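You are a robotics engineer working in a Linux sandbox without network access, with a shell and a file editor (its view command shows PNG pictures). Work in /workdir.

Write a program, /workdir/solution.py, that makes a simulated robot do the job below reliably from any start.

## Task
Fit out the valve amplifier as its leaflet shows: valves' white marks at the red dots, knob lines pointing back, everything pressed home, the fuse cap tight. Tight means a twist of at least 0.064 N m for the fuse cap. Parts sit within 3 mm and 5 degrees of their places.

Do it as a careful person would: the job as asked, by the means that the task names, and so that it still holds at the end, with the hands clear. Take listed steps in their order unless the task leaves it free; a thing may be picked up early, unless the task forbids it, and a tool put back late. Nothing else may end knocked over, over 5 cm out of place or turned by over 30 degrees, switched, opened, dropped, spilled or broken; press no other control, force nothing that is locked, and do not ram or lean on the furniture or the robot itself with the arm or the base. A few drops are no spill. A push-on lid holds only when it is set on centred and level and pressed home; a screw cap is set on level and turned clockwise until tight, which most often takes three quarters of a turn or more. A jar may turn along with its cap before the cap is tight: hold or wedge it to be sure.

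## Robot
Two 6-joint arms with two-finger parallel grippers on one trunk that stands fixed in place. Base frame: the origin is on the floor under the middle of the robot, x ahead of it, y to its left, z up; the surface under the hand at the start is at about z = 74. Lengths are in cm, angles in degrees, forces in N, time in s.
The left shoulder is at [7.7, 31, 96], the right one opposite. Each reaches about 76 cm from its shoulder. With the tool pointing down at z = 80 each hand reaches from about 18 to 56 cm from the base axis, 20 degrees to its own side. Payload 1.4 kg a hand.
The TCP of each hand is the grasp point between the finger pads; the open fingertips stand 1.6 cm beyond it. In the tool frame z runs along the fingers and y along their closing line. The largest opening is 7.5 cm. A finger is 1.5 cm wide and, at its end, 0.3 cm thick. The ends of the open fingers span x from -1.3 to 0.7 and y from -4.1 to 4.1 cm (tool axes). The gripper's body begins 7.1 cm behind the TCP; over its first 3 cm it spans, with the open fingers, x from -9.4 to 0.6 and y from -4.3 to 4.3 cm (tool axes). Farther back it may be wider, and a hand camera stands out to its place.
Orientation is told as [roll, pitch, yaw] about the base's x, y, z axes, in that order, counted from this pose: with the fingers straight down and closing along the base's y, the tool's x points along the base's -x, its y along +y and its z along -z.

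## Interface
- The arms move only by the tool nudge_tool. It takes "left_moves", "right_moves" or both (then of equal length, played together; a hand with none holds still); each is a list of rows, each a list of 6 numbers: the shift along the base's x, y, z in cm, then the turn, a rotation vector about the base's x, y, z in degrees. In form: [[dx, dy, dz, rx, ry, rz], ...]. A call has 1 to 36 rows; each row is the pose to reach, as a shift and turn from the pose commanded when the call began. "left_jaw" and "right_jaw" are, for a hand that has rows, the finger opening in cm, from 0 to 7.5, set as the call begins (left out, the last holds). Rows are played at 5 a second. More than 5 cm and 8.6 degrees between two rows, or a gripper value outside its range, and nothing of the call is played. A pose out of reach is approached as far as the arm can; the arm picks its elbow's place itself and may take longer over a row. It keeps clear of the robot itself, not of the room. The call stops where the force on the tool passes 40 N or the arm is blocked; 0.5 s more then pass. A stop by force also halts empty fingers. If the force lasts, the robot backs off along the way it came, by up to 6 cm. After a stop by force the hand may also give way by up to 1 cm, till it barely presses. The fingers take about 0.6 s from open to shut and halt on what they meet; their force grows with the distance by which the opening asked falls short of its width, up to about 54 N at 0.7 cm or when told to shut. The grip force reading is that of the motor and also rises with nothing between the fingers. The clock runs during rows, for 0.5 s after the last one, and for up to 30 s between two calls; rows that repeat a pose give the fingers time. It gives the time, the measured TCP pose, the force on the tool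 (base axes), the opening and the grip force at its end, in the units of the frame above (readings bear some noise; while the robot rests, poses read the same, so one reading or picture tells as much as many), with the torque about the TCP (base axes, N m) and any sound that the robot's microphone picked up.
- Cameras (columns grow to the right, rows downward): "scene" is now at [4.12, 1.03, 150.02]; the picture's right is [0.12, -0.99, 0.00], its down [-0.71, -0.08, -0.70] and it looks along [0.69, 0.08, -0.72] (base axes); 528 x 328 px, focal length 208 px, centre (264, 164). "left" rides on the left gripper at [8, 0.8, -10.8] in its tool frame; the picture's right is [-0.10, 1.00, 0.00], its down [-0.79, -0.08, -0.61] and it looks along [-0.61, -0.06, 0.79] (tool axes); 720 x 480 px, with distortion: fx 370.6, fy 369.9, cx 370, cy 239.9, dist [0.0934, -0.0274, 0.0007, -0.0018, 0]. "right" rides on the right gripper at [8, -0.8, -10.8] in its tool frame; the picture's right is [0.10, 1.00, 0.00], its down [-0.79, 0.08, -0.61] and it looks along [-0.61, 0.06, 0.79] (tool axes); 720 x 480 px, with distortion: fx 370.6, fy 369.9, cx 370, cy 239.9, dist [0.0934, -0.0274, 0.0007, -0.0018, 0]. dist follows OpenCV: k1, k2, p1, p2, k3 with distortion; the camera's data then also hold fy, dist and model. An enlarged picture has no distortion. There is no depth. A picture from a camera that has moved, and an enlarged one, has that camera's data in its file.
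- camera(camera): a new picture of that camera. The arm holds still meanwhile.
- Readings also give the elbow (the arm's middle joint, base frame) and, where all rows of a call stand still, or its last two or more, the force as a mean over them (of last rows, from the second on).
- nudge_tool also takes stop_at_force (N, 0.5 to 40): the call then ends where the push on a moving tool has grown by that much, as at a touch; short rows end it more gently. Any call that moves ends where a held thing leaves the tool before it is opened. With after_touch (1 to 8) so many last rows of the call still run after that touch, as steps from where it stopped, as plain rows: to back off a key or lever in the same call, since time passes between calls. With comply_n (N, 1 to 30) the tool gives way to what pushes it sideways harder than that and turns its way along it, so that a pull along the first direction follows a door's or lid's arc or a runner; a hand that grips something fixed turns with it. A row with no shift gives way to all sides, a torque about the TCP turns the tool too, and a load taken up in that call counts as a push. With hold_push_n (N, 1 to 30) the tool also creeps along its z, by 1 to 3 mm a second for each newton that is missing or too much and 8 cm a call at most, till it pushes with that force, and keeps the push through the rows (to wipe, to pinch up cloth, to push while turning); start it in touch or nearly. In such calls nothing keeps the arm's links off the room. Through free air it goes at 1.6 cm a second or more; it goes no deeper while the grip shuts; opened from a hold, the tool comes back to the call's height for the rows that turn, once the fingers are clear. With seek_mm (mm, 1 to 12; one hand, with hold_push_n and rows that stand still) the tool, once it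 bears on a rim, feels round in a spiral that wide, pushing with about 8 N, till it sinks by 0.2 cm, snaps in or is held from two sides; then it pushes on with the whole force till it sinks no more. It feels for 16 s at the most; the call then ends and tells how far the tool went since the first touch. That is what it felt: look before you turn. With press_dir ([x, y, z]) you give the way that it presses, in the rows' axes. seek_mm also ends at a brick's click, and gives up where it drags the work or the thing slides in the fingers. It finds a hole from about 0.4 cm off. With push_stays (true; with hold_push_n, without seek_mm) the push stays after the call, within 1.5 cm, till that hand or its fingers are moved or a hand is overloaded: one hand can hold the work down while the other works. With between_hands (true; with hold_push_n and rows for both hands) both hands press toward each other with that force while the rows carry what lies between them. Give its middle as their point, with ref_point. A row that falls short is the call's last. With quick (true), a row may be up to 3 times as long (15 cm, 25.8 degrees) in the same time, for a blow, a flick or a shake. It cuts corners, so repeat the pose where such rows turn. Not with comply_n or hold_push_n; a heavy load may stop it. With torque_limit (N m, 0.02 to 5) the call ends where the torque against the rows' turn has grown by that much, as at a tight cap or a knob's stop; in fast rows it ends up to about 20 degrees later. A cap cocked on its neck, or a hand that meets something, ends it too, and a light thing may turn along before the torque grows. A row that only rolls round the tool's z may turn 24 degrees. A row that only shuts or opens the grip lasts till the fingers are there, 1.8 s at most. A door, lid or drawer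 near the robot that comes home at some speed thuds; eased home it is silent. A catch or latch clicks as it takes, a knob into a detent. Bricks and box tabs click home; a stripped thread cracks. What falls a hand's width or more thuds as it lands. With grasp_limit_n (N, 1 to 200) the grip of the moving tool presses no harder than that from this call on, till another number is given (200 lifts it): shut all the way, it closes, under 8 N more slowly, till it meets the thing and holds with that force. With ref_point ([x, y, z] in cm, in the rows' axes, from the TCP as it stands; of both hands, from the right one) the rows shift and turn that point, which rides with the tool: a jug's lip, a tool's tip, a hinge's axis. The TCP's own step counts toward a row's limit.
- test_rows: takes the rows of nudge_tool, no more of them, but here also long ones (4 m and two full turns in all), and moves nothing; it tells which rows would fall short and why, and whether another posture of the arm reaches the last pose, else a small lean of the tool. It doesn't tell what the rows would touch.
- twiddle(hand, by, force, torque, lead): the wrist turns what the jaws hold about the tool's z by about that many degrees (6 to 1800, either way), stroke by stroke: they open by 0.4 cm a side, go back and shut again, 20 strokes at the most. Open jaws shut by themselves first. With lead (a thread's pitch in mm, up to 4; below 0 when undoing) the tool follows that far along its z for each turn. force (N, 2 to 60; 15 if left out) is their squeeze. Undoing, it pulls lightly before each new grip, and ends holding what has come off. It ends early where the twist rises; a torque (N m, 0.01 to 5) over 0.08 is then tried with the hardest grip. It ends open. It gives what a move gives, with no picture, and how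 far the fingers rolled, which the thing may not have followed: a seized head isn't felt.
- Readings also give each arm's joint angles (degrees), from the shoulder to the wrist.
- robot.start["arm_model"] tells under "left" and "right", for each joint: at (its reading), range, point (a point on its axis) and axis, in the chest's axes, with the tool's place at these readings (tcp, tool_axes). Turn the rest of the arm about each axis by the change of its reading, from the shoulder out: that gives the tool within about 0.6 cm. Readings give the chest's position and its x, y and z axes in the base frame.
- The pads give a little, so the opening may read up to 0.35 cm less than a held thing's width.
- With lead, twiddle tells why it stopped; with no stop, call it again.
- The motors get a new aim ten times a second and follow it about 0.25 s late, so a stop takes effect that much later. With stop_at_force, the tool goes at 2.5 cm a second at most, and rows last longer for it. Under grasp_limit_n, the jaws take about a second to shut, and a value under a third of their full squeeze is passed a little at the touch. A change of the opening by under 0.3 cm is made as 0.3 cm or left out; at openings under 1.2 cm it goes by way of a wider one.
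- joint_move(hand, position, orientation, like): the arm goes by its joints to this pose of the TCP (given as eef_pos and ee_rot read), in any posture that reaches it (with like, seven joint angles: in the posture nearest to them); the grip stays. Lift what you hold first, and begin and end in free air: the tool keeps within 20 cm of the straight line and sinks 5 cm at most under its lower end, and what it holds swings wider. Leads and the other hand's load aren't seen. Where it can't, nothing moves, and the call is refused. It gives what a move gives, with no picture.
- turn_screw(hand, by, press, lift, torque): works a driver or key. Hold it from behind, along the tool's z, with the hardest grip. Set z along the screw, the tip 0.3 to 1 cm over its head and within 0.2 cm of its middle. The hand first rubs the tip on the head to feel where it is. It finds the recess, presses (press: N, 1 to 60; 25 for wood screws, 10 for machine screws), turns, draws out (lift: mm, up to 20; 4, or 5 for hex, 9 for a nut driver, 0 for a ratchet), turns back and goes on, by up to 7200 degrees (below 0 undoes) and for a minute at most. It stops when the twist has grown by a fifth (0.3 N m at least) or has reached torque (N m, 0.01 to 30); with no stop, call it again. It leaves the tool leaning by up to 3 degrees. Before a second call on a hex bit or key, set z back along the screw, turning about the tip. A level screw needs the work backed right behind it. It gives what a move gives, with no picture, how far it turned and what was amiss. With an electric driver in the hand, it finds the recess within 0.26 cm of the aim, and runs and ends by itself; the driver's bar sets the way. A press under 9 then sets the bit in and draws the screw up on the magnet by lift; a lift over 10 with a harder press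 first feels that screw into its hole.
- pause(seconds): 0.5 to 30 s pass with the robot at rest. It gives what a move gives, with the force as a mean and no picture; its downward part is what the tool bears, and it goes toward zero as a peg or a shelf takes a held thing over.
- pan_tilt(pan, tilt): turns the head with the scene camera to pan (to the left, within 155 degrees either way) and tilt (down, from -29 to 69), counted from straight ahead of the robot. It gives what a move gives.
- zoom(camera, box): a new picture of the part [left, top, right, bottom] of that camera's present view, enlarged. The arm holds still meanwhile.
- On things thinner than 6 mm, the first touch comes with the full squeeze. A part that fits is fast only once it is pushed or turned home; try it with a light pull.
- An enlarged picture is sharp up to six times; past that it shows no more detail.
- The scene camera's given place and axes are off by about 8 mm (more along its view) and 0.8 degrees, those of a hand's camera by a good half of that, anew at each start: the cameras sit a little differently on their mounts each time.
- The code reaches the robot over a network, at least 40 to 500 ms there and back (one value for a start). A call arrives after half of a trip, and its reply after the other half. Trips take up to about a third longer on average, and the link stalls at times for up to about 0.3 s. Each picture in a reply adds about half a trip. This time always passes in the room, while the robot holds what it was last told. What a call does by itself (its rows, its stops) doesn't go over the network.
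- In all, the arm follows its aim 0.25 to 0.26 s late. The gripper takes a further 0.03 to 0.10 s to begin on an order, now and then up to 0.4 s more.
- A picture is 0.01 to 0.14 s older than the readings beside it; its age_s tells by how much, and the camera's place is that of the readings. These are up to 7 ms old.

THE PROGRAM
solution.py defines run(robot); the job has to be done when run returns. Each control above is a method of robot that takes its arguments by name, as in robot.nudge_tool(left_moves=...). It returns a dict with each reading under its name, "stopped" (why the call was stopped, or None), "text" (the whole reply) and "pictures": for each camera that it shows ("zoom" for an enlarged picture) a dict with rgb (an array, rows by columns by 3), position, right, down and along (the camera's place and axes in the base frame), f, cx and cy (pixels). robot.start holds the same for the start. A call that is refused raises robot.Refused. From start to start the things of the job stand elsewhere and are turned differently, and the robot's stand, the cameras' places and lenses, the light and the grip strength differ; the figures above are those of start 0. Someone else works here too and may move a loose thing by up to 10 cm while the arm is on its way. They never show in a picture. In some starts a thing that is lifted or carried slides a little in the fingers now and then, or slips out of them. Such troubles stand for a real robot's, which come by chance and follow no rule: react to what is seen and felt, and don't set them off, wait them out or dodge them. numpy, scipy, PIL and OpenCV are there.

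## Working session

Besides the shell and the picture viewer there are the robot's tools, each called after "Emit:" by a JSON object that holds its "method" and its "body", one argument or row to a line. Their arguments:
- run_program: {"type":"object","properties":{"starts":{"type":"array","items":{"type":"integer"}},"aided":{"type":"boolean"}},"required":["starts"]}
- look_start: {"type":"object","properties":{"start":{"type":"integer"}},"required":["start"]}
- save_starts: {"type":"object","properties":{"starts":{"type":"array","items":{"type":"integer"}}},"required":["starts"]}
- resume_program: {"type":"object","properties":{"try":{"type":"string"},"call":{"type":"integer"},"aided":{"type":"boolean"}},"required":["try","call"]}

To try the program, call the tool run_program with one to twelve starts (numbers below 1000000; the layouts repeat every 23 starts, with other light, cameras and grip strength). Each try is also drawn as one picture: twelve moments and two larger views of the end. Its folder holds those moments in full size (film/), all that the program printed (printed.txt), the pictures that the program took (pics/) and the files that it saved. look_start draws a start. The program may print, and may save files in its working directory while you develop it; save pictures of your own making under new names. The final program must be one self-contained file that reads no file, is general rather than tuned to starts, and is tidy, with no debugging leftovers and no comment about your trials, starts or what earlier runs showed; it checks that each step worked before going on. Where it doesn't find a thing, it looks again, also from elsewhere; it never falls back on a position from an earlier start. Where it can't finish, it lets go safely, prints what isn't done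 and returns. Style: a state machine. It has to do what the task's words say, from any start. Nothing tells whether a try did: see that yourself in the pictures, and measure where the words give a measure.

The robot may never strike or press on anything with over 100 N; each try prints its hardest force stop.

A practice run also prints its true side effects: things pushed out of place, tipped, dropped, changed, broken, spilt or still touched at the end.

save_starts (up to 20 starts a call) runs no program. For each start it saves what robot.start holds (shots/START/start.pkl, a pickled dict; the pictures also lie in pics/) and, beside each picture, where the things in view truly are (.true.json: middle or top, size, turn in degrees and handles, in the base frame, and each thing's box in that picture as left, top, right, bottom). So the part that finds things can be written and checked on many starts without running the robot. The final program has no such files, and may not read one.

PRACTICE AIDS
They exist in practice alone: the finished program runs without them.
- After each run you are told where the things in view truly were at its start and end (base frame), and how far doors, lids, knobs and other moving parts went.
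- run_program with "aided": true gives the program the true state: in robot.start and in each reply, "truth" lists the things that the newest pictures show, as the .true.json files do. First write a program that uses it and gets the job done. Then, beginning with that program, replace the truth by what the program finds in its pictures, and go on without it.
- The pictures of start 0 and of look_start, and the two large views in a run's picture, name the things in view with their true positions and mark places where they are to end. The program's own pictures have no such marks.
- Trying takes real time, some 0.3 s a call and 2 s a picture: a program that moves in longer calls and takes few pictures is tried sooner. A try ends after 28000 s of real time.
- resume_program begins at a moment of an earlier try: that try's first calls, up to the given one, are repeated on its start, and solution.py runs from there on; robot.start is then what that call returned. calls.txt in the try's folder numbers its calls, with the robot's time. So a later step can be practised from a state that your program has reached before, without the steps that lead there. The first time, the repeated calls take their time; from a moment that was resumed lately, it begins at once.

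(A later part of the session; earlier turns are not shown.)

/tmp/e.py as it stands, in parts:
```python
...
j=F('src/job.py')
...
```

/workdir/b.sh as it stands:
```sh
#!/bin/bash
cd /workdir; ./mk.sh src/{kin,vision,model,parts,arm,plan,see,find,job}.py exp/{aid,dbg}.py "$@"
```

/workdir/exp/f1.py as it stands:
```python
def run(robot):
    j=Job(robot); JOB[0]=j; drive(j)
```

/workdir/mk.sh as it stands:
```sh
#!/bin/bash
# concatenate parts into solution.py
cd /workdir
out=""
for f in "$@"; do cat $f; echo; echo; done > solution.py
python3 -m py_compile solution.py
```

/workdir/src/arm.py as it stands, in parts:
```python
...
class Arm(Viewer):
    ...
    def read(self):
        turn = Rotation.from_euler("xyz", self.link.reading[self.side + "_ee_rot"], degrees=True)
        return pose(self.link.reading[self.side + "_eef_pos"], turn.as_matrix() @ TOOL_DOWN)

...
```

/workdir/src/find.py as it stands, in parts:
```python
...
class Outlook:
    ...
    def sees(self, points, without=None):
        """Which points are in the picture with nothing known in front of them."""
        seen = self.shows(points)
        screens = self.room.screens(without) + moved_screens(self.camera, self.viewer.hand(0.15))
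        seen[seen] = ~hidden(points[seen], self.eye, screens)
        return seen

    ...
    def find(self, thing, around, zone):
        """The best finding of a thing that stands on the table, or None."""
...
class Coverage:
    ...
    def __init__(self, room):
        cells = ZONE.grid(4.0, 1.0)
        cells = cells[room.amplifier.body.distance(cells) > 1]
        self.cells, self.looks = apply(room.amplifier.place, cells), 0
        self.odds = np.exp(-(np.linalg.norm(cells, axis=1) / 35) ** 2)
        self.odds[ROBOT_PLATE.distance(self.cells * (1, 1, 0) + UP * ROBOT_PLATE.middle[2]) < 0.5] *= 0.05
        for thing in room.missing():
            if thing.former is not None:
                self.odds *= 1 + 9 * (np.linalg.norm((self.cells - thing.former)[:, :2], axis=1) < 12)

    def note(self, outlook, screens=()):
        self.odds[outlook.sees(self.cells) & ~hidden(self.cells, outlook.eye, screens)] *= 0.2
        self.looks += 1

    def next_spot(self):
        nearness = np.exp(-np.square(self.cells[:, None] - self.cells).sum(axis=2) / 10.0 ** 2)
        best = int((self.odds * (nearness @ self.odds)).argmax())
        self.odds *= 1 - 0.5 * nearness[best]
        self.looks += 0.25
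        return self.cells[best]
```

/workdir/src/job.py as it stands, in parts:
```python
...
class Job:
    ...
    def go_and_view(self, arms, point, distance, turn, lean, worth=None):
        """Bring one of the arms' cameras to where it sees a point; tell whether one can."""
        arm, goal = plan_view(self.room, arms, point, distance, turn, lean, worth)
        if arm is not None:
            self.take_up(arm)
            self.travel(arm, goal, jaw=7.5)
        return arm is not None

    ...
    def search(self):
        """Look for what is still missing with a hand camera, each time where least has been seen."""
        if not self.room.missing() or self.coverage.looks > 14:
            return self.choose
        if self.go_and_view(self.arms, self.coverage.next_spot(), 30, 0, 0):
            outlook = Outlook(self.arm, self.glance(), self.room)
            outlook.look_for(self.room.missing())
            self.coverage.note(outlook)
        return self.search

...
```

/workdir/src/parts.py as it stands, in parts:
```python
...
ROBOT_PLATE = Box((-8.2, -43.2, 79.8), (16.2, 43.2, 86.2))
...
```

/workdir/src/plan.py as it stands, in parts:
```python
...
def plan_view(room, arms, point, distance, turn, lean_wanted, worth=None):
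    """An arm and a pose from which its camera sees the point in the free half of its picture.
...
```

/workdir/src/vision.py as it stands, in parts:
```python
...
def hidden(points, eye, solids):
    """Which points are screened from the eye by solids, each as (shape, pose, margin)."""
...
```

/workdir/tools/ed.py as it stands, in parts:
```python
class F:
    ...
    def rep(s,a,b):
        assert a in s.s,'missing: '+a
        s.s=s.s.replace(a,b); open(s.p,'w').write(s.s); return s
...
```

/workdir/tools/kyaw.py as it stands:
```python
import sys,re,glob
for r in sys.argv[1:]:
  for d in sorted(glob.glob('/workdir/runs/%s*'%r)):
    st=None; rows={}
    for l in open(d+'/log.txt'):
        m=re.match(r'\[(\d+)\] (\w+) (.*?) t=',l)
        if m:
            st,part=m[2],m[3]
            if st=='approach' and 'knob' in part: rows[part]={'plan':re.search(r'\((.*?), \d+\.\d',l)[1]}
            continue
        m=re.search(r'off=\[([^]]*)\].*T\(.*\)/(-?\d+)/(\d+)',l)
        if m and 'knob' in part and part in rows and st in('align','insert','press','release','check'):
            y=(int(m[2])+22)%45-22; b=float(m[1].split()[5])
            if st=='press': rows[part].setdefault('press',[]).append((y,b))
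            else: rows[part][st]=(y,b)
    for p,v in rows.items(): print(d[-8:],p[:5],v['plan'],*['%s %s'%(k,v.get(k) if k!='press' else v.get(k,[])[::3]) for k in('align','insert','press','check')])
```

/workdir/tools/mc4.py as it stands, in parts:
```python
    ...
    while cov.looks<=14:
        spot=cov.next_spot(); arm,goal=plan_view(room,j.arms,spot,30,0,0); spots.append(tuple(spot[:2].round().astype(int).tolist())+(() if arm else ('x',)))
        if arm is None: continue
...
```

```bash
cd /workdir && cat src/vision.py | sed -n 1,140p; cat tools/ed.py
```

```text
# ------------------------------------------------------------------ solids

class Solid:
    """A shape between the corners low and high, which tells how far points lie outside it."""
    low = high = None

    def corners(self):
        return np.array(list(itertools.product(*zip(self.low, self.high))))


class Lathe(Solid):
    """A solid of revolution about z, given by (radius, height) corners from the bottom up."""

    def __init__(self, profile):
        self.r, self.z = np.array(profile, float).T
        self.radius, self.bottom, self.top = self.r.max(), self.z[0], self.z[-1]
        self.low, self.high = vec(-self.radius, -self.radius, self.bottom), vec(self.radius, self.radius, self.top)

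    def radius_at(self, z):
        return np.interp(z, self.z + np.arange(len(self.z)) * 1e-6, self.r)

    def distance(self, points):
        out = np.hypot(points[..., 0], points[..., 1]) - self.radius_at(points[..., 2])
        beyond = np.maximum(self.bottom - points[..., 2], points[..., 2] - self.top)
        return np.where((out > 0) & (beyond > 0), np.hypot(out, beyond), np.maximum(out, beyond))


class Box(Solid):
    def __init__(self, low, high):
        self.low, self.high = vec(*low), vec(*high)
        self.middle, self.half = (self.high + self.low) / 2, (self.high - self.low) / 2

    def distance(self, points):
        d = np.abs(points - self.middle) - self.half
        return np.linalg.norm(np.maximum(d, 0), axis=-1) + np.minimum(d.max(axis=-1), 0)

    def grid(self, step, height):
        x, y = np.meshgrid(*(np.arange(self.low[k], self.high[k], step) for k in (0, 1)))
        return np.c_[x.ravel(), y.ravel(), np.full(x.size, height)]


class Gripper(Solid):
    """The hand in its tool frame, at a given opening."""
    Z = vec(-6.0, -5.2, -4.6, -3.6, -2.8, -1.6, -0.5, 1.6)
    BACK = vec(-9.7, -9.6, -7.5, -5.6, -4.7, -3.5, -2.6, -0.8)
    THICK = vec(2.6, 2.6, 2.6, 1.9, 1.5, 1.05, 0.7, 0.3)
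    FRONT = 0.55

    def __init__(self, opening):
        self.gap = opening / 2
        wide = max(4.4, self.gap + 2.6, 5.5 - self.gap)
        self.rack = Box((-9.7, -wide, -8.5), (0.7, wide, -5.8))
        self.low, self.high = self.rack.low, vec(0.7, wide, self.Z[-1])

    def distance(self, points):
        x, y, z = points[..., 0], np.abs(points[..., 1]) - self.gap, points[..., 2]
        finger = np.maximum.reduce([x - self.FRONT, 0.75 * (np.interp(z, self.Z, self.BACK) - x), -y,
                                    y - np.interp(z, self.Z, self.THICK), z - self.Z[-1], self.Z[0] - z])
        return np.minimum(finger, self.rack.distance(points))

    def skin(self):
        """Points on the hand's surface: the fingers first, then rack, motor and camera."""
        fingers = []
        for z in np.linspace(self.Z[-1], self.Z[0], 12):
            back, thick = np.interp(z, self.Z, self.BACK), np.interp(z, self.Z, self.THICK)
            for x in np.linspace(back, self.FRONT, 2 + int((self.FRONT - back) / 1.5)):
                fingers += [(x, side * (self.gap + t), z) for side in (-1, 1) for t in (0, thick)]
        wide = self.rack.half[1]
        body = [(x, y, z) for x in np.linspace(-9.7, 0.7, 7) for y in np.linspace(-wide, wide, 7)
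                for z in (-5.8, -8.5)]
        body += [(-4.4 + 3.2 * math.cos(a), 3.2 * math.sin(a), z) for z in (-11, -13, -15, -17, -19, -21)
                 for a in np.arange(0, 6.28, 0.785)]
        body += [(x, 0, -11.5) for x in (0.5, 2, 3.5, 5, 6.5)]
        body += [(8.5 + 1.7 * math.cos(a), y, -11.8 + 1.7 * math.sin(a)) for y in (-2, 0, 2)
                 for a in np.arange(0, 6.28, 1.57)]
        return np.array(fingers + body)


def hidden(points, eye, solids):
    """Which points are screened from the eye by solids, each as (shape, pose, margin)."""
    screened = np.zeros(len(points), bool)
    for shape, place, margin in solids:
        back = inverse(place)
        start = apply(back, points)
        way = apply(back, eye) - start + 1e-9
        length = np.linalg.norm(way, axis=1)
        way /= length[:, None]
        first, last = (shape.low - margin - start) / way, (shape.high + margin - start) / way
        near = np.maximum(np.minimum(first, last).max(axis=1), 0.1)
        far = np.minimum(np.maximum(first, last).min(axis=1), length)
        hit = (near < far) & ~screened
        if hit.any():
            steps = np.linspace(near[hit], far[hit], int(np.clip((far - near)[hit].max() / 0.13, 4, 70)), axis=1)
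            screened[hit] = (shape.distance(start[hit, None] + way[hit, None] * steps[..., None]) < margin).any(axis=1)
    return screened


# ---------------------------------------------------------------- pictures

class View:
    """A picture with its lens; points are given in the camera's own frame."""

    def __init__(self, picture):
        self.rgb = np.asarray(picture["rgb"], np.float32)
        self.size = vec(self.rgb.shape[1], self.rgb.shape[0])
        self.focal = vec(picture["f"], picture.get("fy") or picture["f"])
        self.centre = vec(picture["cx"], picture["cy"]) - 0.5
        self.dist = np.array(picture.get("dist") if picture.get("dist") is not None else [0] * 5, float)
        u, _, vt = np.linalg.svd(np.array([picture["right"], picture["down"], picture["along"]], float).T)
        self.pose = pose(picture["position"], u @ vt)

    def project(self, points):
        depth = np.maximum(points[..., 2], 0.5)
        x, y = points[..., 0] / depth, points[..., 1] / depth
        if self.dist.any():
            k1, k2, p1, p2, k3 = self.dist
            r = np.minimum(x * x + y * y, 2.0)
            gain = 1 + r * (k1 + r * (k2 + r * k3))
            x, y = (x * gain + 2 * p1 * x * y + p2 * (r + 2 * x * x),
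                    y * gain + 2 * p2 * x * y + p1 * (r + 2 * y * y))
        return np.stack([x, y], axis=-1) * self.focal + self.centre

    def contains(self, pixels, border=3):
        return ((pixels > border) & (pixels < self.size - 1 - border)).all(axis=-1)

    def sample(self, pixels, image=None):
        """Colours (or values of another image of this size) at the pixels."""
        image = self.rgb if image is None else image
        flat = np.asarray(pixels, np.float32).reshape(-1, 2)
        padded = np.resize(flat, (-(-len(flat) // 1024), 1024, 2))
        values = cv2.remap(image, padded, None, cv2.INTER_LINEAR, borderMode=cv2.BORDER_REPLICATE)
        return values.reshape((-1,) + image.shape[2:])[:len(flat)].reshape(pixels.shape[:-1] + image.shape[2:])


# ------------------------------------------------- fitting models to pictures

class Marks:
    """Points of a model: on edges (with their tangents) or the middles of small dark spots."""

    def __init__(self, points=(), tangents=(), spot=0.0):
class F:
    def __init__(s,p): s.p='/workdir/'+p; s.s=open(s.p).read()
    def rep(s,a,b):
        assert a in s.s,'missing: '+a
        s.s=s.s.replace(a,b); open(s.p,'w').write(s.s); return s
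    def between(s,a,b,new):
        i=s.s.index(a); k=s.s.index(b,i) if b else len(s.s); s.s=s.s[:i]+new+s.s[k:]; open(s.p,'w').write(s.s); return s
```

```bash
cd /workdir && cp -r src bak/src_052b && python3 - <<'E'
exec(open('tools/ed.py').read())
F('src/find.py').rep('''    def note(self, outlook, screens=()):
        self.odds[outlook.sees(self.cells) & ~hidden(self.cells, outlook.eye, screens)] *= 0.2
        self.looks += 1
''','''    def open_to(self, eye, screens=()):
        return ~hidden(self.cells, eye, [(ROBOT_PLATE, np.eye(4), 2.0), *screens])

    def note(self, outlook, screens=()):
        self.odds[outlook.sees(self.cells) & self.open_to(outlook.eye, screens)] *= 0.2
        self.looks += 1

    def worth(self, spot, eye):
        """The share of the odds round a spot that an eye sees past the robot's plate."""
        near = self.odds * (np.linalg.norm(self.cells - spot, axis=1) < 9)
        return near @ self.open_to(eye) / near.sum()
''').rep('''                self.odds *= 1 + 9 * (np.linalg.norm((self.cells - thing.former)[:, :2], axis=1) < 12)''','''                self.odds *= 1 + 19 * (np.linalg.norm((self.cells - thing.former)[:, :2], axis=1) < 12)''')
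F('src/job.py').rep('''        if self.go_and_view(self.arms, self.coverage.next_spot(), 30, 0, 0):''','''        spot = self.coverage.next_spot()
        if self.go_and_view(self.arms, spot, 30, 0, 0, lambda eye: 10 * self.coverage.worth(spot, eye)):''')
F('tools/mc4.py').rep('plan_view(room,j.arms,spot,30,0,0)','plan_view(room,j.arms,spot,30,0,0,lambda eye:10*cov.worth(spot,eye))')
E
time python3 tools/mc4.py
```

```text
10 large knob [19. 34.] {(20, 40): [1, 5], (18, 32): [1], (17, 26): None, (12, 44): [2, 8], (18, 36): [1, 5]} [(19, 35), (16, 44), (19, 24), (50, 44), (19, 41), (58, 29), (42, 52), (16, 44), (61, 27), (2, 47), (27, 55)]
10 fuse cap [12. 52.] {(13, 42): None, (10, 44): [2, 3, 4, 6, 10], (5, 46): [2, 4, 6, 10], (4, 52): [2, 4, 6, 10]} [(16, 49), (10, 44), (16, 44), (5, 44), (16, 61), (5, 44), (50, 44), (58, 29), (42, 52), (5, 44), (19, 24)]
13 large knob [19. 47.] {(12, 43): None, (10, 45): [3], (20, 39): [2, 7]} [(21, 49), (21, 38), (9, 49), (26, 55), (26, 55), (26, 55), (18, 35), (55, 32), (43, 49), (52, 23), (26, 55)]
21 small knob [ 12. -45.] {(10, -43): None, (5, -45): [2, 4], (3, -48): [2, 4], (18, -40): [3, 7]} [(18, -45), (9, -48), (18, -39), (1, -45), (46, -45), (35, -56), (21, -25), (57, -33), (43, -13), (29, -56), (52, -39)]
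real	0m18.961s
user	0m19.045s
sys	0m0.064s
```

```bash
cd /workdir && ./b.sh exp/f1.py
```

```text
(no output)
```

Emit:
{"method": "run_program", "body": {
  "starts": [127,130,131,148,149,151,152,156],
  "aided": true
}}

```text
start 127: the program ran to its end; ended at 982 s after 625 calls; force stops 0; side effects: none; picture: runs/053_start127/film.png
truly, at the start (base frame, cm): glass fuse middle [49.0, 19.9, 76.0], turned -84.0 degrees; small driver valve middle [43.9, -24.9, 79.0], turned -55.0 degrees; black output valve middle [45.2, -17.8, 79.9], turned -70.0 degrees; black output valve middle [51.0, -26.1, 79.9], turned -140.0 degrees; red rectifier valve middle [52.3, -19.0, 79.6], turned -120.0 degrees; valve shield middle [63.1, 19.5, 78.8], turned -94.0 degrees; fuse cap middle [43.9, 22.7, 75.1], turned -128.0 degrees; large knob middle [41.9, 14.8, 74.9], turned -12.0 degrees; small knob middle [44.0, -34.2, 74.9], turned -96.0 degrees; black key middle [48.2, 34.0, 75.3], turned -89.0 degrees; white high c key middle [50.7, 44.4, 74.8], turned -91.0 degrees; white d key middle [50.7, 49.8, 74.8], turned -92.0 degrees; white f key middle [50.7, 39.0, 74.8], turned -91.0 degrees; white a key middle [50.7, 55.2, 74.8], turned -92.0 degrees; valve block middle [48.1, -21.9, 75.0], turned -100.0 degrees; fuse block middle [49.0, 19.9, 74.8], turned -84.0 degrees
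truly, at the end (base frame, cm): black output valve middle [53.8, -1.1, 84.9], turned -90.0 degrees; black output valve middle [53.8, 4.7, 84.9], turned -90.0 degrees; red rectifier valve middle [53.8, -6.9, 84.6], turned -90.0 degrees; valve shield middle [53.8, 10.8, 84.0], turned -92.0 degrees; fuse cap middle [48.0, -6.5, 81.6], turned -148.0 degrees; large knob middle [48.0, 2.0, 80.4], turned -91.0 degrees; small knob middle [48.0, 8.2, 80.4], turned -89.0 degrees; black key middle [48.2, 34.0, 75.3], turned -89.0 degrees; white f key middle [50.7, 39.0, 74.8], turned -91.0 degrees; white high c key middle [50.7, 44.4, 74.8], turned -91.0 degrees; white d key middle [50.7, 49.8, 74.8], turned -92.0 degrees; white a key middle [50.7, 55.2, 74.8], turned -92.0 degrees; valve block middle [48.0, -21.9, 75.0], turned -100.0 degrees; fuse block middle [48.9, 19.9, 74.8], turned -84.0 degrees; black key middle [60.0, 34.0, 75.3], turned -88.0 degrees
rectifier: the hand camera does not find the amplifier
All parts are fitted.

start 130: the program ran to its end; ended at 877 s after 955 calls; force stops 0; side effects: none; picture: runs/053_start130/film.png
truly, at the start (base frame, cm): small driver valve middle [41.0, -23.2, 79.0], turned -49.0 degrees; black output valve middle [41.5, -16.1, 79.9], turned -64.0 degrees; black output valve middle [48.2, -23.7, 79.9], turned -134.0 degrees; red rectifier valve middle [48.6, -16.5, 79.6], turned -114.0 degrees; valve shield middle [66.9, 24.7, 78.8], turned -94.0 degrees; fuse cap middle [50.4, 30.1, 75.1], turned -70.0 degrees; large knob middle [45.7, 20.4, 74.9], turned -63.0 degrees; small knob middle [53.8, -32.8, 74.9], turned -162.0 degrees; white d key middle [50.7, 49.8, 74.8], turned -92.0 degrees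; white high c key middle [50.7, 44.4, 74.8], turned -91.0 degrees; black key middle [48.2, 34.0, 75.3], turned -89.0 degrees; white f key middle [50.7, 39.0, 74.8], turned -91.0 degrees; white a key middle [50.7, 55.2, 74.8], turned -92.0 degrees; valve block middle [44.8, -19.9, 75.0], turned -94.0 degrees; black key middle [60.0, 34.0, 75.3], turned -88.0 degrees
truly, at the end (base frame, cm): glass fuse middle [58.0, 21.4, 76.0], turned -94.0 degrees; small driver valve middle [53.7, 10.8, 83.9], turned -90.0 degrees; black output valve middle [53.7, -1.1, 84.9], turned -90.0 degrees; black output valve middle [53.8, 4.7, 84.9], turned -90.0 degrees; red rectifier valve middle [53.8, -6.9, 84.6], turned -90.0 degrees; valve shield middle [70.9, 13.8, 76.1], turned -135.0 degrees; fuse cap middle [50.4, 30.1, 75.1], turned -70.0 degrees; large knob middle [45.7, 20.4, 74.9], turned -63.0 degrees; small knob middle [53.8, -32.8, 74.9], turned -162.0 degrees; black key middle [48.2, 34.0, 75.3], turned -89.0 degrees; white f key middle [50.7, 39.0, 74.8], turned -91.0 degrees; white high c key middle [50.7, 44.4, 74.8], turned -91.0 degrees; white d key middle [50.7, 49.8, 74.8], turned -92.0 degrees; white a key middle [50.7, 55.2, 74.8], turned -92.0 degrees; valve block middle [44.7, -19.9, 75.0], turned -94.0 degrees; black key middle [60.0, 34.0, 75.3], turned -88.0 degrees
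shield: the left arm stopped in row 4 (left hand): the held thing left the tool; the commanded pose is now the measured one
shield: it is not to be found
shield: it is not to be found
shield: it is not to be found
shield: it is not to be found
shield: it is not to be found
shield: it is not to be found
Not fitted: shield, fuse, fuse cap, small knob, large knob

start 131: the program ran to its end; ended at 949 s after 600 calls; force stops 0; side effects: none; picture: runs/053_start131/film.png
truly, at the start (base frame, cm): glass fuse middle [53.3, 22.3, 76.0], turned -89.0 degrees; small driver valve middle [44.8, -25.0, 79.0], turned -52.0 degrees; black output valve middle [45.6, -17.8, 79.9], turned -67.0 degrees; black output valve middle [51.9, -25.8, 79.9], turned -137.0 degrees; red rectifier valve middle [52.8, -18.7, 79.6], turned -117.0 degrees; valve shield middle [60.9, 23.1, 78.8], turned -72.0 degrees; fuse cap middle [42.7, 29.6, 75.1], turned -108.0 degrees; large knob middle [37.3, 12.7, 74.9], turned -23.0 degrees; small knob middle [51.3, -37.6, 74.9], turned -120.0 degrees; valve block middle [48.8, -21.8, 75.0], turned -97.0 degrees; black key middle [48.2, 34.0, 75.3], turned -89.0 degrees; white high c key middle [50.7, 44.4, 74.8], turned -91.0 degrees; white d key middle [50.7, 49.8, 74.8], turned -92.0 degrees; white f key middle [50.7, 39.0, 74.8], turned -91.0 degrees; white a key middle [50.7, 55.2, 74.8], turned -92.0 degrees; valve amplifier middle [54.0, 2.0, 79.7], turned -90.0 degrees
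truly, at the end (base frame, cm): black output valve middle [53.8, -1.1, 84.9], turned -90.0 degrees; black output valve middle [53.8, 4.7, 84.9], turned -90.0 degrees; red rectifier valve middle [53.8, -6.9, 84.6], turned -90.0 degrees; valve shield middle [53.8, 10.8, 84.0], turned -71.0 degrees; fuse cap middle [48.0, -6.5, 81.6], turned -127.0 degrees; large knob middle [48.0, 2.0, 80.4], turned -91.0 degrees; small knob middle [48.0, 8.2, 80.4], turned -90.0 degrees; black key middle [48.2, 34.0, 75.3], turned -89.0 degrees; white f key middle [50.7, 39.0, 74.8], turned -91.0 degrees; white high c key middle [50.7, 44.4, 74.8], turned -91.0 degrees; white d key middle [50.7, 49.8, 74.8], turned -92.0 degrees; white a key middle [50.7, 55.2, 74.8], turned -92.0 degrees; valve block middle [48.7, -21.8, 75.0], turned -97.0 degrees; fuse block middle [53.3, 22.3, 74.8], turned -89.0 degrees; black key middle [60.0, 34.0, 75.3], turned -88.0 degrees
All parts are fitted.

start 148: the program ran to its end; ended at 1048 s after 698 calls; force stops 0; side effects: none; picture: runs/053_start148/film.png
truly, at the start (base frame, cm): glass fuse middle [28.0, 55.9, 76.0], turned -26.0 degrees; small driver valve middle [61.1, 22.0, 79.0], turned -11.0 degrees; black output valve middle [57.0, 28.0, 79.9], turned -26.0 degrees; black output valve middle [67.0, 26.0, 79.9], turned -96.0 degrees; red rectifier valve middle [63.0, 32.0, 79.6], turned -76.0 degrees; valve shield middle [34.0, 60.6, 78.8], turned -31.0 degrees; large knob middle [18.7, 34.0, 74.9], turned -5.0 degrees; small knob middle [46.2, 9.8, 74.9], turned -61.0 degrees; valve amplifier middle [36.8, 39.6, 79.7], turned -45.0 degrees; fuse block middle [28.0, 55.9, 74.8], turned -26.0 degrees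; black key middle [10.1, 58.1, 75.3], turned -44.0 degrees; white f key middle [8.3, 63.4, 74.8], turned -46.0 degrees; amplifier leaflet middle [62.6, 54.3, 87.3], turned -44.0 degrees; white high c key middle [4.5, 67.2, 74.8], turned -46.0 degrees; valve block middle [62.0, 27.0, 75.0], turned -56.0 degrees
truly, at the end (base frame, cm): black output valve middle [38.8, 37.3, 84.9], turned -45.0 degrees; black output valve middle [34.7, 41.4, 84.9], turned -45.0 degrees; red rectifier valve middle [42.9, 33.1, 84.6], turned -45.0 degrees; valve shield middle [30.4, 45.7, 84.0], turned -40.0 degrees; fuse cap middle [38.5, 29.3, 81.6], turned -39.0 degrees; large knob middle [32.5, 35.4, 80.4], turned -45.0 degrees; small knob middle [28.1, 39.7, 80.4], turned -44.0 degrees; white f key middle [8.3, 63.4, 74.8], turned -46.0 degrees; white high c key middle [4.5, 67.2, 74.8], turned -46.0 degrees; black key middle [18.4, 66.5, 75.3], turned -43.0 degrees; white d key middle [0.7, 71.1, 74.8], turned -47.0 degrees; fuse block middle [27.9, 55.9, 74.8], turned -26.0 degrees; white a key middle [-3.2, 74.9, 74.8], turned -47.0 degrees; valve amplifier middle [36.8, 39.6, 79.7], turned -45.0 degrees
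at the outset: the hand camera does not find the amplifier
at the outset: the hand camera does not find the amplifier
at the outset: the hand camera does not find the amplifier
at the outset: the hand camera does not find the amplifier
All parts are fitted.

start 149: the program ran to its end; ended at 984 s after 625 calls; force stops 0; side effects: none; picture: runs/053_start149/film.png
truly, at the start (base frame, cm): glass fuse middle [52.3, -23.9, 76.0], turned -112.0 degrees; small driver valve middle [14.3, -48.2, 79.0], turned -96.0 degrees; black output valve middle [19.8, -43.6, 79.9], turned -111.0 degrees; black output valve middle [18.8, -53.7, 79.9], turned 179.0 degrees; red rectifier valve middle [24.4, -49.2, 79.6], turned -161.0 degrees; valve shield middle [61.6, -30.3, 78.8], turned -126.0 degrees; fuse cap middle [51.9, -15.2, 75.1], turned -129.0 degrees; large knob middle [41.4, -13.2, 74.9], turned -59.0 degrees; small knob middle [28.4, -55.1, 74.9], turned 172.0 degrees; valve amplifier middle [39.6, -36.8, 79.7], turned -135.0 degrees; valve block middle [19.3, -48.7, 75.0], turned -141.0 degrees; black key middle [58.1, -10.0, 75.3], turned -134.0 degrees; fuse block middle [52.3, -23.9, 74.8], turned -112.0 degrees; white f key middle [63.4, -8.3, 74.8], turned -136.0 degrees
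truly, at the end (base frame, cm): black output valve middle [37.3, -38.8, 84.9], turned -135.0 degrees; black output valve middle [41.4, -34.7, 84.9], turned -135.0 degrees; red rectifier valve middle [33.2, -42.9, 84.6], turned -135.0 degrees; valve shield middle [45.7, -30.4, 84.0], turned -137.0 degrees; fuse cap middle [29.3, -38.5, 81.6], turned 160.0 degrees; large knob middle [35.4, -32.5, 80.4], turned -135.0 degrees; small knob middle [39.7, -28.1, 80.4], turned -136.0 degrees; valve block middle [19.3, -48.6, 75.0], turned -141.0 degrees; valve amplifier middle [39.6, -36.8, 79.7], turned -135.0 degrees; amplifier leaflet middle [48.7, -63.6, 87.3], turned -136.0 degrees
All parts are fitted.

start 151: the program ran to its end; ended at 942 s after 567 calls; force stops 0; side effects: none; picture: runs/053_start151/film.png
truly, at the start (base frame, cm): small driver valve middle [57.8, 21.6, 79.0], turned 0.0 degrees; black output valve middle [52.7, 26.7, 79.9], turned -15.0 degrees; black output valve middle [62.9, 26.6, 79.9], turned -85.0 degrees; red rectifier valve middle [57.8, 31.8, 79.6], turned -65.0 degrees; small knob middle [44.8, 13.2, 74.9], turned -79.0 degrees; valve amplifier middle [36.8, 39.6, 79.7], turned -45.0 degrees; fuse block middle [26.5, 54.3, 74.8], turned -33.0 degrees; amplifier leaflet middle [53.5, 58.9, 87.3], turned -46.0 degrees; black key middle [10.1, 58.1, 75.3], turned -44.0 degrees; valve block middle [57.8, 26.7, 75.0], turned -45.0 degrees; white f key middle [8.3, 63.4, 74.8], turned -46.0 degrees
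truly, at the end (base frame, cm): black output valve middle [38.8, 37.2, 84.9], turned -45.0 degrees; black output valve middle [34.7, 41.3, 84.9], turned -45.0 degrees; red rectifier valve middle [42.9, 33.1, 84.6], turned -45.0 degrees; valve shield middle [30.4, 45.7, 84.0], turned -60.0 degrees; fuse cap middle [38.5, 29.3, 81.6], turned -51.0 degrees; large knob middle [32.5, 35.3, 80.4], turned -45.0 degrees; small knob middle [28.1, 39.7, 80.4], turned -44.0 degrees; black key middle [10.1, 58.1, 75.3], turned -44.0 degrees; white f key middle [8.3, 63.4, 74.8], turned -46.0 degrees; white high c key middle [4.5, 67.2, 74.8], turned -46.0 degrees; black key middle [18.4, 66.5, 75.3], turned -43.0 degrees; fuse block middle [26.5, 54.2, 74.8], turned -33.0 degrees; white d key middle [0.7, 71.1, 74.8], turned -47.0 degrees; white a key middle [-3.2, 74.9, 74.8], turned -47.0 degrees; valve amplifier middle [36.8, 39.6, 79.7], turned -45.0 degrees
All parts are fitted.

start 152: the program ran to its end; ended at 995 s after 659 calls; force stops 0; side effects: none; picture: runs/053_start152/film.png
truly, at the start (base frame, cm): small driver valve middle [16.1, -50.8, 79.0], turned -93.0 degrees; black output valve middle [21.5, -46.0, 79.9], turned -108.0 degrees; black output valve middle [20.9, -56.2, 79.9], turned -178.0 degrees; red rectifier valve middle [26.3, -51.4, 79.6], turned -158.0 degrees; valve shield middle [58.1, -28.9, 78.8], turned -156.0 degrees; fuse cap middle [44.8, -11.0, 75.1], turned -166.0 degrees; large knob middle [35.3, -19.0, 74.9], turned -67.0 degrees; valve block middle [21.2, -51.1, 75.0], turned -138.0 degrees; valve amplifier middle [39.6, -36.8, 79.7], turned -135.0 degrees; black key middle [58.1, -10.0, 75.3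], turned -134.0 degrees; fuse block middle [52.8, -25.0, 74.8], turned -126.0 degrees; white f key middle [63.4, -8.2, 74.8], turned -136.0 degrees
truly, at the end (base frame, cm): black output valve middle [37.3, -38.8, 84.9], turned -135.0 degrees; black output valve middle [41.4, -34.7, 84.9], turned -135.0 degrees; red rectifier valve middle [33.2, -42.9, 84.6], turned -135.0 degrees; valve shield middle [45.7, -30.4, 84.0], turned 173.0 degrees; fuse cap middle [29.4, -38.5, 81.6], turned 108.0 degrees; large knob middle [35.4, -32.5, 80.4], turned -136.0 degrees; small knob middle [39.8, -28.1, 80.4], turned -136.0 degrees; valve block middle [21.2, -51.1, 75.0], turned -138.0 degrees; valve amplifier middle [39.6, -36.8, 79.7], turned -135.0 degrees
All parts are fitted.

start 156: the program ran to its end; ended at 755 s after 533 calls; force stops 0; side effects: none; picture: runs/053_start156/film.png
truly, at the start (base frame, cm): small driver valve middle [57.6, 20.0, 79.0], turned -29.0 degrees; black output valve middle [55.7, 26.9, 79.9], turned -44.0 degrees; black output valve middle [64.5, 22.0, 79.9], turned -114.0 degrees; red rectifier valve middle [62.6, 28.9, 79.6], turned -94.0 degrees; valve shield middle [38.0, 63.4, 78.8], turned -20.0 degrees; fuse cap middle [27.3, 52.6, 75.1], turned -44.0 degrees; large knob middle [19.8, 38.2, 74.9], turned 6.0 degrees; small knob middle [46.0, 13.2, 74.9], turned -64.0 degrees; valve amplifier middle [36.8, 39.6, 79.7], turned -45.0 degrees; fuse block middle [19.3, 57.1, 74.8], turned -77.0 degrees; valve block middle [60.1, 24.5, 75.0], turned -74.0 degrees
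truly, at the end (base frame, cm): black output valve middle [38.8, 37.3, 84.9], turned -45.0 degrees; black output valve middle [34.7, 41.3, 84.9], turned -45.0 degrees; red rectifier valve middle [42.9, 33.1, 84.6], turned -45.0 degrees; valve shield middle [30.4, 45.7, 84.0], turned -23.0 degrees; fuse cap middle [38.5, 29.3, 81.6], turned 11.0 degrees; large knob middle [32.5, 35.4, 80.4], turned -45.0 degrees; small knob middle [28.1, 39.7, 80.4], turned -44.0 degrees; white f key middle [8.3, 63.4, 74.8], turned -46.0 degrees; fuse block middle [19.2, 57.0, 74.8], turned -77.0 degrees; white high c key middle [4.5, 67.2, 74.8], turned -46.0 degrees; black key middle [18.4, 66.5, 75.3], turned -43.0 degrees; white d key middle [0.7, 71.1, 74.8], turned -47.0 degrees; white a key middle [-3.2, 74.9, 74.8], turned -47.0 degrees; valve amplifier middle [36.8, 39.6, 79.7], turned -45.0 degrees
All parts are fitted.
```

```bash
cd /workdir; python3 tools/sum.py 053; python3 tools/kyaw.py 053 | tail -20; head -c 5000 runs/053_start148/log.txt | cut -c1-200
```

```text
053_start127 looks 1  | rectifier insp1 | large knob pr1 | cap 14 0.31 0.16 0.32 0.27
     #33 TROUBLE inspect rectifier Trouble('the hand camera does not find the amplifier')
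053_start130 looks 0  | rectifier ins1 | driver insp1 | shield looks66 | cap 0 
     #257 carry stopped in row 4 (left hand): the held thing left the tool; the commanded pose is now the 
     #256 TROUBLE carry shield Stopped('the left arm stopped in row 4 (left hand): the held thing left the tool; the com
     TROUBLE carry stopped in row 4 (left hand): the held thing left the tool; the commanded pose is now the 
     #374 TROUBLE choose shield Trouble('it is not to be found')
     #490 TROUBLE choose shield Trouble('it is not to be found')
     #605 TROUBLE choose shield Trouble('it is not to be found')
     #721 TROUBLE choose shield Trouble('it is not to be found')
     #837 TROUBLE choose shield Trouble('it is not to be found')
     #952 TROUBLE choose shield Trouble('it is not to be found')
053_start131 looks 0  | rectifier insp1 | shield ins2 | cap 12 0.03 0.13 0.46 0.5
053_start148 looks 11  | rectifier insp1 | output L pr1 | driver pr1 | small knob ins1 pr1 | large knob pr1 aside1 | cap 10 0.05 0.09 0.47 0.44
     #41 TROUBLE search None Trouble('the hand camera does not find the amplifier')
     #68 TROUBLE search None Trouble('the hand camera does not find the amplifier')
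     #95 TROUBLE search None Trouble('the hand camera does not find the amplifier')
     #122 TROUBLE search None Trouble('the hand camera does not find the amplifier')
053_start149 looks 1  | rectifier insp2 | output R insp2 | shield ins1 | fuse ins1 | small knob pr1 | large knob pr1 | cap 16 0.03 0.05 0.37 0.32
053_start151 looks 2  | rectifier pr1 | output L pr1 | driver pr1 | shield ins2 | large knob pr1 aside1 | cap 10 0.03 0.03 0.31 0.4
     #168 held output L 0.79 [0.24, -0.04, 0.01, -0.97, -4.78, 0.07]
053_start152 looks 1  | rectifier ins1 pr1 insp2 | output R pr1 | driver insp1 | shield ins2 | small knob ins2 pr1 | cap 18 0.01 0.08 0.27 0.27
053_start156 looks 0  | rectifier insp1 | output L pr1 | shield ins1 | small knob pr1 | large knob aside1 | cap 8 0.06 0.06 0.39 0.36
start127 small 'right', 35, 10, 10 align (1, 0.1) insert (1, 0.06) press [(1, -0.12), (1, -0.5)] check (1, 0.87)
start127 large 'left', 45, -40, -40 align (-2, -0.08) insert (-2, -0.06) press [(-1, -0.24), (-1, -0.21), (-1, 0.06)] check (-1, -0.49)
start131 small 'right', 35, 10, 10 align (0, -0.04) insert (0, -0.0) press [(0, -0.19), (0, -0.23)] check (0, 0.46)
start131 large 'right', 35, 0, 0 align (0, 0.02) insert (-1, -0.42) press [(-1, -0.23), (-1, -0.28)] check (-1, -0.53)
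start148 small 'left', 30, 30, 30 align (1, 0.58) insert (1, 0.91) press [(1, 0.73), (0, 0.15), (0, 1.94)] check (1, 0.51)
start148 large 'left', 40, 20, 20 align (0, 0.21) insert (0, 0.31) press [(1, 0.48), (0, 0.14), (0, 0.37)] check (0, 1.0)
start149 small 'right', 30, 30, 30 align (-1, -0.07) insert (-1, -0.01) press [(-1, 0.03), (-1, 0.1), (-1, 1.57)] check (-1, -0.52)
start149 large 'right', 35, -10, -10 align (0, -0.0) insert (0, -0.14) press [(-2, 0.13), (0, 0.02), (0, 1.35)] check (0, 1.14)
start151 small 'left', 35, 40, 40 align (0, 0.2) insert (1, 0.2) press [(1, 0.39)] check (1, 0.31)
start151 large 'left', 40, 20, 20 align (0, 0.31) insert (0, 0.16) press [(1, 0.68), (0, 0.14), (0, 0.7)] check (0, 1.16)
start152 small 'right', 35, 0, 0 align (-1, -0.3) insert (-1, -0.53) press [(-1, -0.06), (-1, 0.12), (-1, 0.06)] check (-1, -0.86)
start152 large 'right', 30, 0, 0 align (-1, -0.26) insert (-1, -0.56) press [(-1, -0.22)] check (-1, -0.72)
start156 small 'left', 30, 30, 30 align (0, 0.09) insert (0, 0.57) press [(1, 0.45), (0, 0.35), (0, 1.69)] check (1, 0.34)
start156 large 'left', 40, 20, 20 align (0, 0.21) insert (0, 0.46) press [(0, 0.18)] check (0, 0.98)
[0] prepare None t=0 cpu=0 
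[0] find_amplifier None t=0 cpu=1 
  #5 outlook scene eye=[  1.42   4.69 148.5 ]
  #8 outlook scene eye=[  1.06   5.24 148.58]
  #9 measure amplifier guess=[38.76 39.5 ] -> [38.09 39.74] 45 s=0.94/379 like=0.90 m=1 0.7s
[9] survey None t=11 cpu=2 
  #12 outlook scene eye=[  2.09   5.68 147.56]
  #13 measure amplifier guess=[38.09 39.74] -> [38.1  39.76] 45 s=0.95/379 like=0.95 m=1 0.0s
  #14 measure valve block guess=[62.62 27.16] -> [63.39 27.21] 34 s=0.91/129 like=0.73 m=1 0.3s
  #15 measure rectifier guess=[62.42 22.21] -> [62.53 22.23] 33 s=0.44/383 like=0.00 m=0 0.2s
  #15 measure rectifier guess=[58.4  28.18] -> [58.57 28.23] 63 s=0.67/381 like=0.00 m=-1 0.2s
  #15 measure rectifier guess=[68.39 26.23] -> [68.5  26.25] -7 s=0.70/300 like=0.00 m=-1 0.2s
  #15 measure rectifier guess=[64.37 32.2 ] -> [64.47 32.21] 34 s=0.77/244 like=0.00 m=1 0.0s
  #15 measure output R guess=[62.42 22.21] -> [62.52 22.22] 32 s=0.45/393 like=0.00 m=0 0.2s
  #15 measure output R guess=[58.4  28.18] -> [58.5  28.18] 61* s=0.76/393 like=0.00 m=1 0.2s
  #15 measure output R guess=[68.39 26.23] -> [68.5  26.24] -7* s=0.82/312 like=0.00 m=1 0.2s
  #15 measure output R guess=[64.37 32.2 ] -> [64.48 32.21] 34 s=0.69/244 like=0.00 m=-1 0.2s
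  #15 measure output L guess=[62.42 22.21] -> [62.52 22.22] 32 s=0.45/393 like=0.00 m=0 0.2s
  #15 measure output L guess=[58.4  28.18] -> [58.5  28.18] 61* s=0.76/393 like=0.00 m=1 0.2s
  #15 measure output L guess=[68.39 26.23] -> [68.5  26.24] -7* s=0.82/312 like=0.00 m=1 0.2s
  #15 measure output L guess=[64.37 32.2 ] -> [64.48 32.21] 34 s=0.69/244 like=0.00 m=-1 0.2s
  #15 measure driver guess=[62.42 22.21] -> [62.53 22.22] 78* s=0.79/387 like=0.00 m=1 0.2s
  #15 measure driver guess=[58.4  28.18] -> [58.5 28.2] 31 s=0.49/384 like=0.00 m=0 0.1s
  #15 measure driver guess=[68.39 26.23] -> [68.46 26.22] 34 s=0.47/279 like=0.00 m=0 0.1s
  #15 measure driver guess=[64.37 32.2 ] -> [64.46 32.19] 34 s=0.47/243 like=0.00 m=0 0.2s
  #15 measure rectifier guess=[64.37 32.2 ] -> [64.47 32.21] 34 s=0.77/244 like=0.00 m=1 0.1s
  #15 measure output R guess=[58.4  28.18] -> [58.5  28.18] 61* s=0.76/393 like=0.00 m=1 0.2s
  #15 measure output L guess=[68.39 26.23] -> [68.51 26.25] -7* s=0.80/370 like=0.00 m=1 0.2s
  #15 measure driver guess=[62.42 22.21] -> [62.53 22.22] 78* s=0.79/387 like=0.00 m=1 0.2s
  #16 measure fuse block guess=[29.04 56.01] -> [29.46 56.15] 64 s=0.99/171 like=0.84 m=1 0.2s
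  #17 measure fuse guess=[29.46 56.15] -> [29.42 56.18] 64 s=0.66/133 like=0.00 m=1 0.1s
  #17 measure fuse guess=[29.46 56.15] -> [29.42 56.18] 64 s=0.66/133 like=0.00 m=1 0.1s
  #18 measure shield guess=[37.84 28.21] -> [39.28 27.89] 45 s=0.25/183 like=-0.21 m=0 0.1s
  #19 measure shield guess=[60.37 40.01] -> [59.97 41.27] 45 s=0.23/213 like=-0.16 m=0 0.1s
  #20 measure shield guess=[62.06 38.74] -> [62.94 37.78] 45 s=0.23/213 like=-0.14 m=0 0.1s
  #21 measure shield guess=[35.4  60.89] -> [35.45 60.85] 45 s=0.81/214 like=0.98 m=1 0.0s
  #22 measure fuse cap guess=[21.42 65.18] -> [20.76 65.97] 45 s=0.29/107 like=0.55 m=0 0.1s
  #23 measure fuse cap guess=[27.37 69.4 ] -> [26.35 70.18] 45 s=0.36/108 like=0.41 m=0 0.1s
  #24 measure fuse cap guess=[29.86 53.27] -> [30.49 54.75] 45 s=0.42/107 like=-0.07 m=0 0.1s
  #25 measure fuse cap guess=[19.24 48.64] -> [19.3 48.6] 45 s=0.28/56 like=0.51 m=0 0.1s
  #26 measure fuse cap guess=[55.44 27.51] -> [56.04 28.63] 45 s=0.34/107 like=-0.18 m=0 0.1s
  #27 measure small knob guess=[47.11  9.94] -> [47.57 10.07] 29* s=0.90/210 like=0.98 m=1 0.1s
  #28 measure large knob guess=[20.46 34.21] -> [20.1  34.31] 45 s=0.34/251 like=0.39 m=0 0.2s
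[28] search None t=13 cpu=9 
   #29 joint0 t=26 p=[11.87 52.15 99.02] tr=[-0.04  0.02 -0.04  0.02 -0.    0.06] Fz=0 Mz=-0.03 o=7.51/0.1  
   #30 joint0 t=27 p=[11.87 52.15 99.02] tr=[-0.04  0.02 -0.04  0.02 -0.    0.06] Fz=0 Mz=-0.04 o=7.51/0.0  
   #31 nudge11 t=30 p=[30.28 32.5  98.71] tr=[ 0.59 -0.63  0.07  0.39  0.62  0.57] Fz=1 Mz=-0.04 o=7.51/0.0  
  #32 sight amplifier 0.94/379 dtool=[ 1.21  0.38  0.12 -0.3  -1.41 -2.34]   0.7s
   #33 nudge5 t=34 p=[33.42 34.81 88.18] tr=[ 0.24 -0.56  1.23 -0.81  0.24  0.29] Fz=-0 Mz=-0.02 o=7.51/0.1  
  #34 sight amplifier 0.91/360 dtool=[-0.16 -0.19  0.01  0.09 -0.03 -0.07]   0.1s
   #35 nudge12 t=37 p=[11.03 50.4  91.65] tr=[ 0.25 -0.4   1.1  -0.39 -0.37 -0.04] Fz=0 Mz=0.03 o=7.51/0.0  
  #36 sight amplifier 0.97/137 dtool=[-0.06 -0.37 -0.11 -0.56 -0.34 -0.31]   0.3s
  #36 outlook left eye=[  1.26  51.02 100.88]
  #37 measure fuse cap guess=[13.52 51.84] -> [12.97 51.98] 45 s=0.88/106 like=1.00 m=1 0.1s
[37] search None t=37 cpu=12 
   #38 joint0 t=40 p=[10.98 50.01 91.55] tr=[-0.1   0.02  0.   -0.04 -0.1  -0.09] Fz=0 Mz=-0.01 o=7.51/0.0  
   #39 joint0 t=41 p=[10.98 50.01 91.54] tr=[-0.1   0.01 -0.02 -0.02 -0.1  -0.09] Fz=0 Mz=0.0 o=7.51/0.0  
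   #40 nudge14 t=44 p=[46.52 39.84 91.43] tr=[-0.07  0.3  -0.18  0.01  0.48  0.26] Fz=-1 Mz=-0.01 o=7.51/0.0  
  #41 out
```

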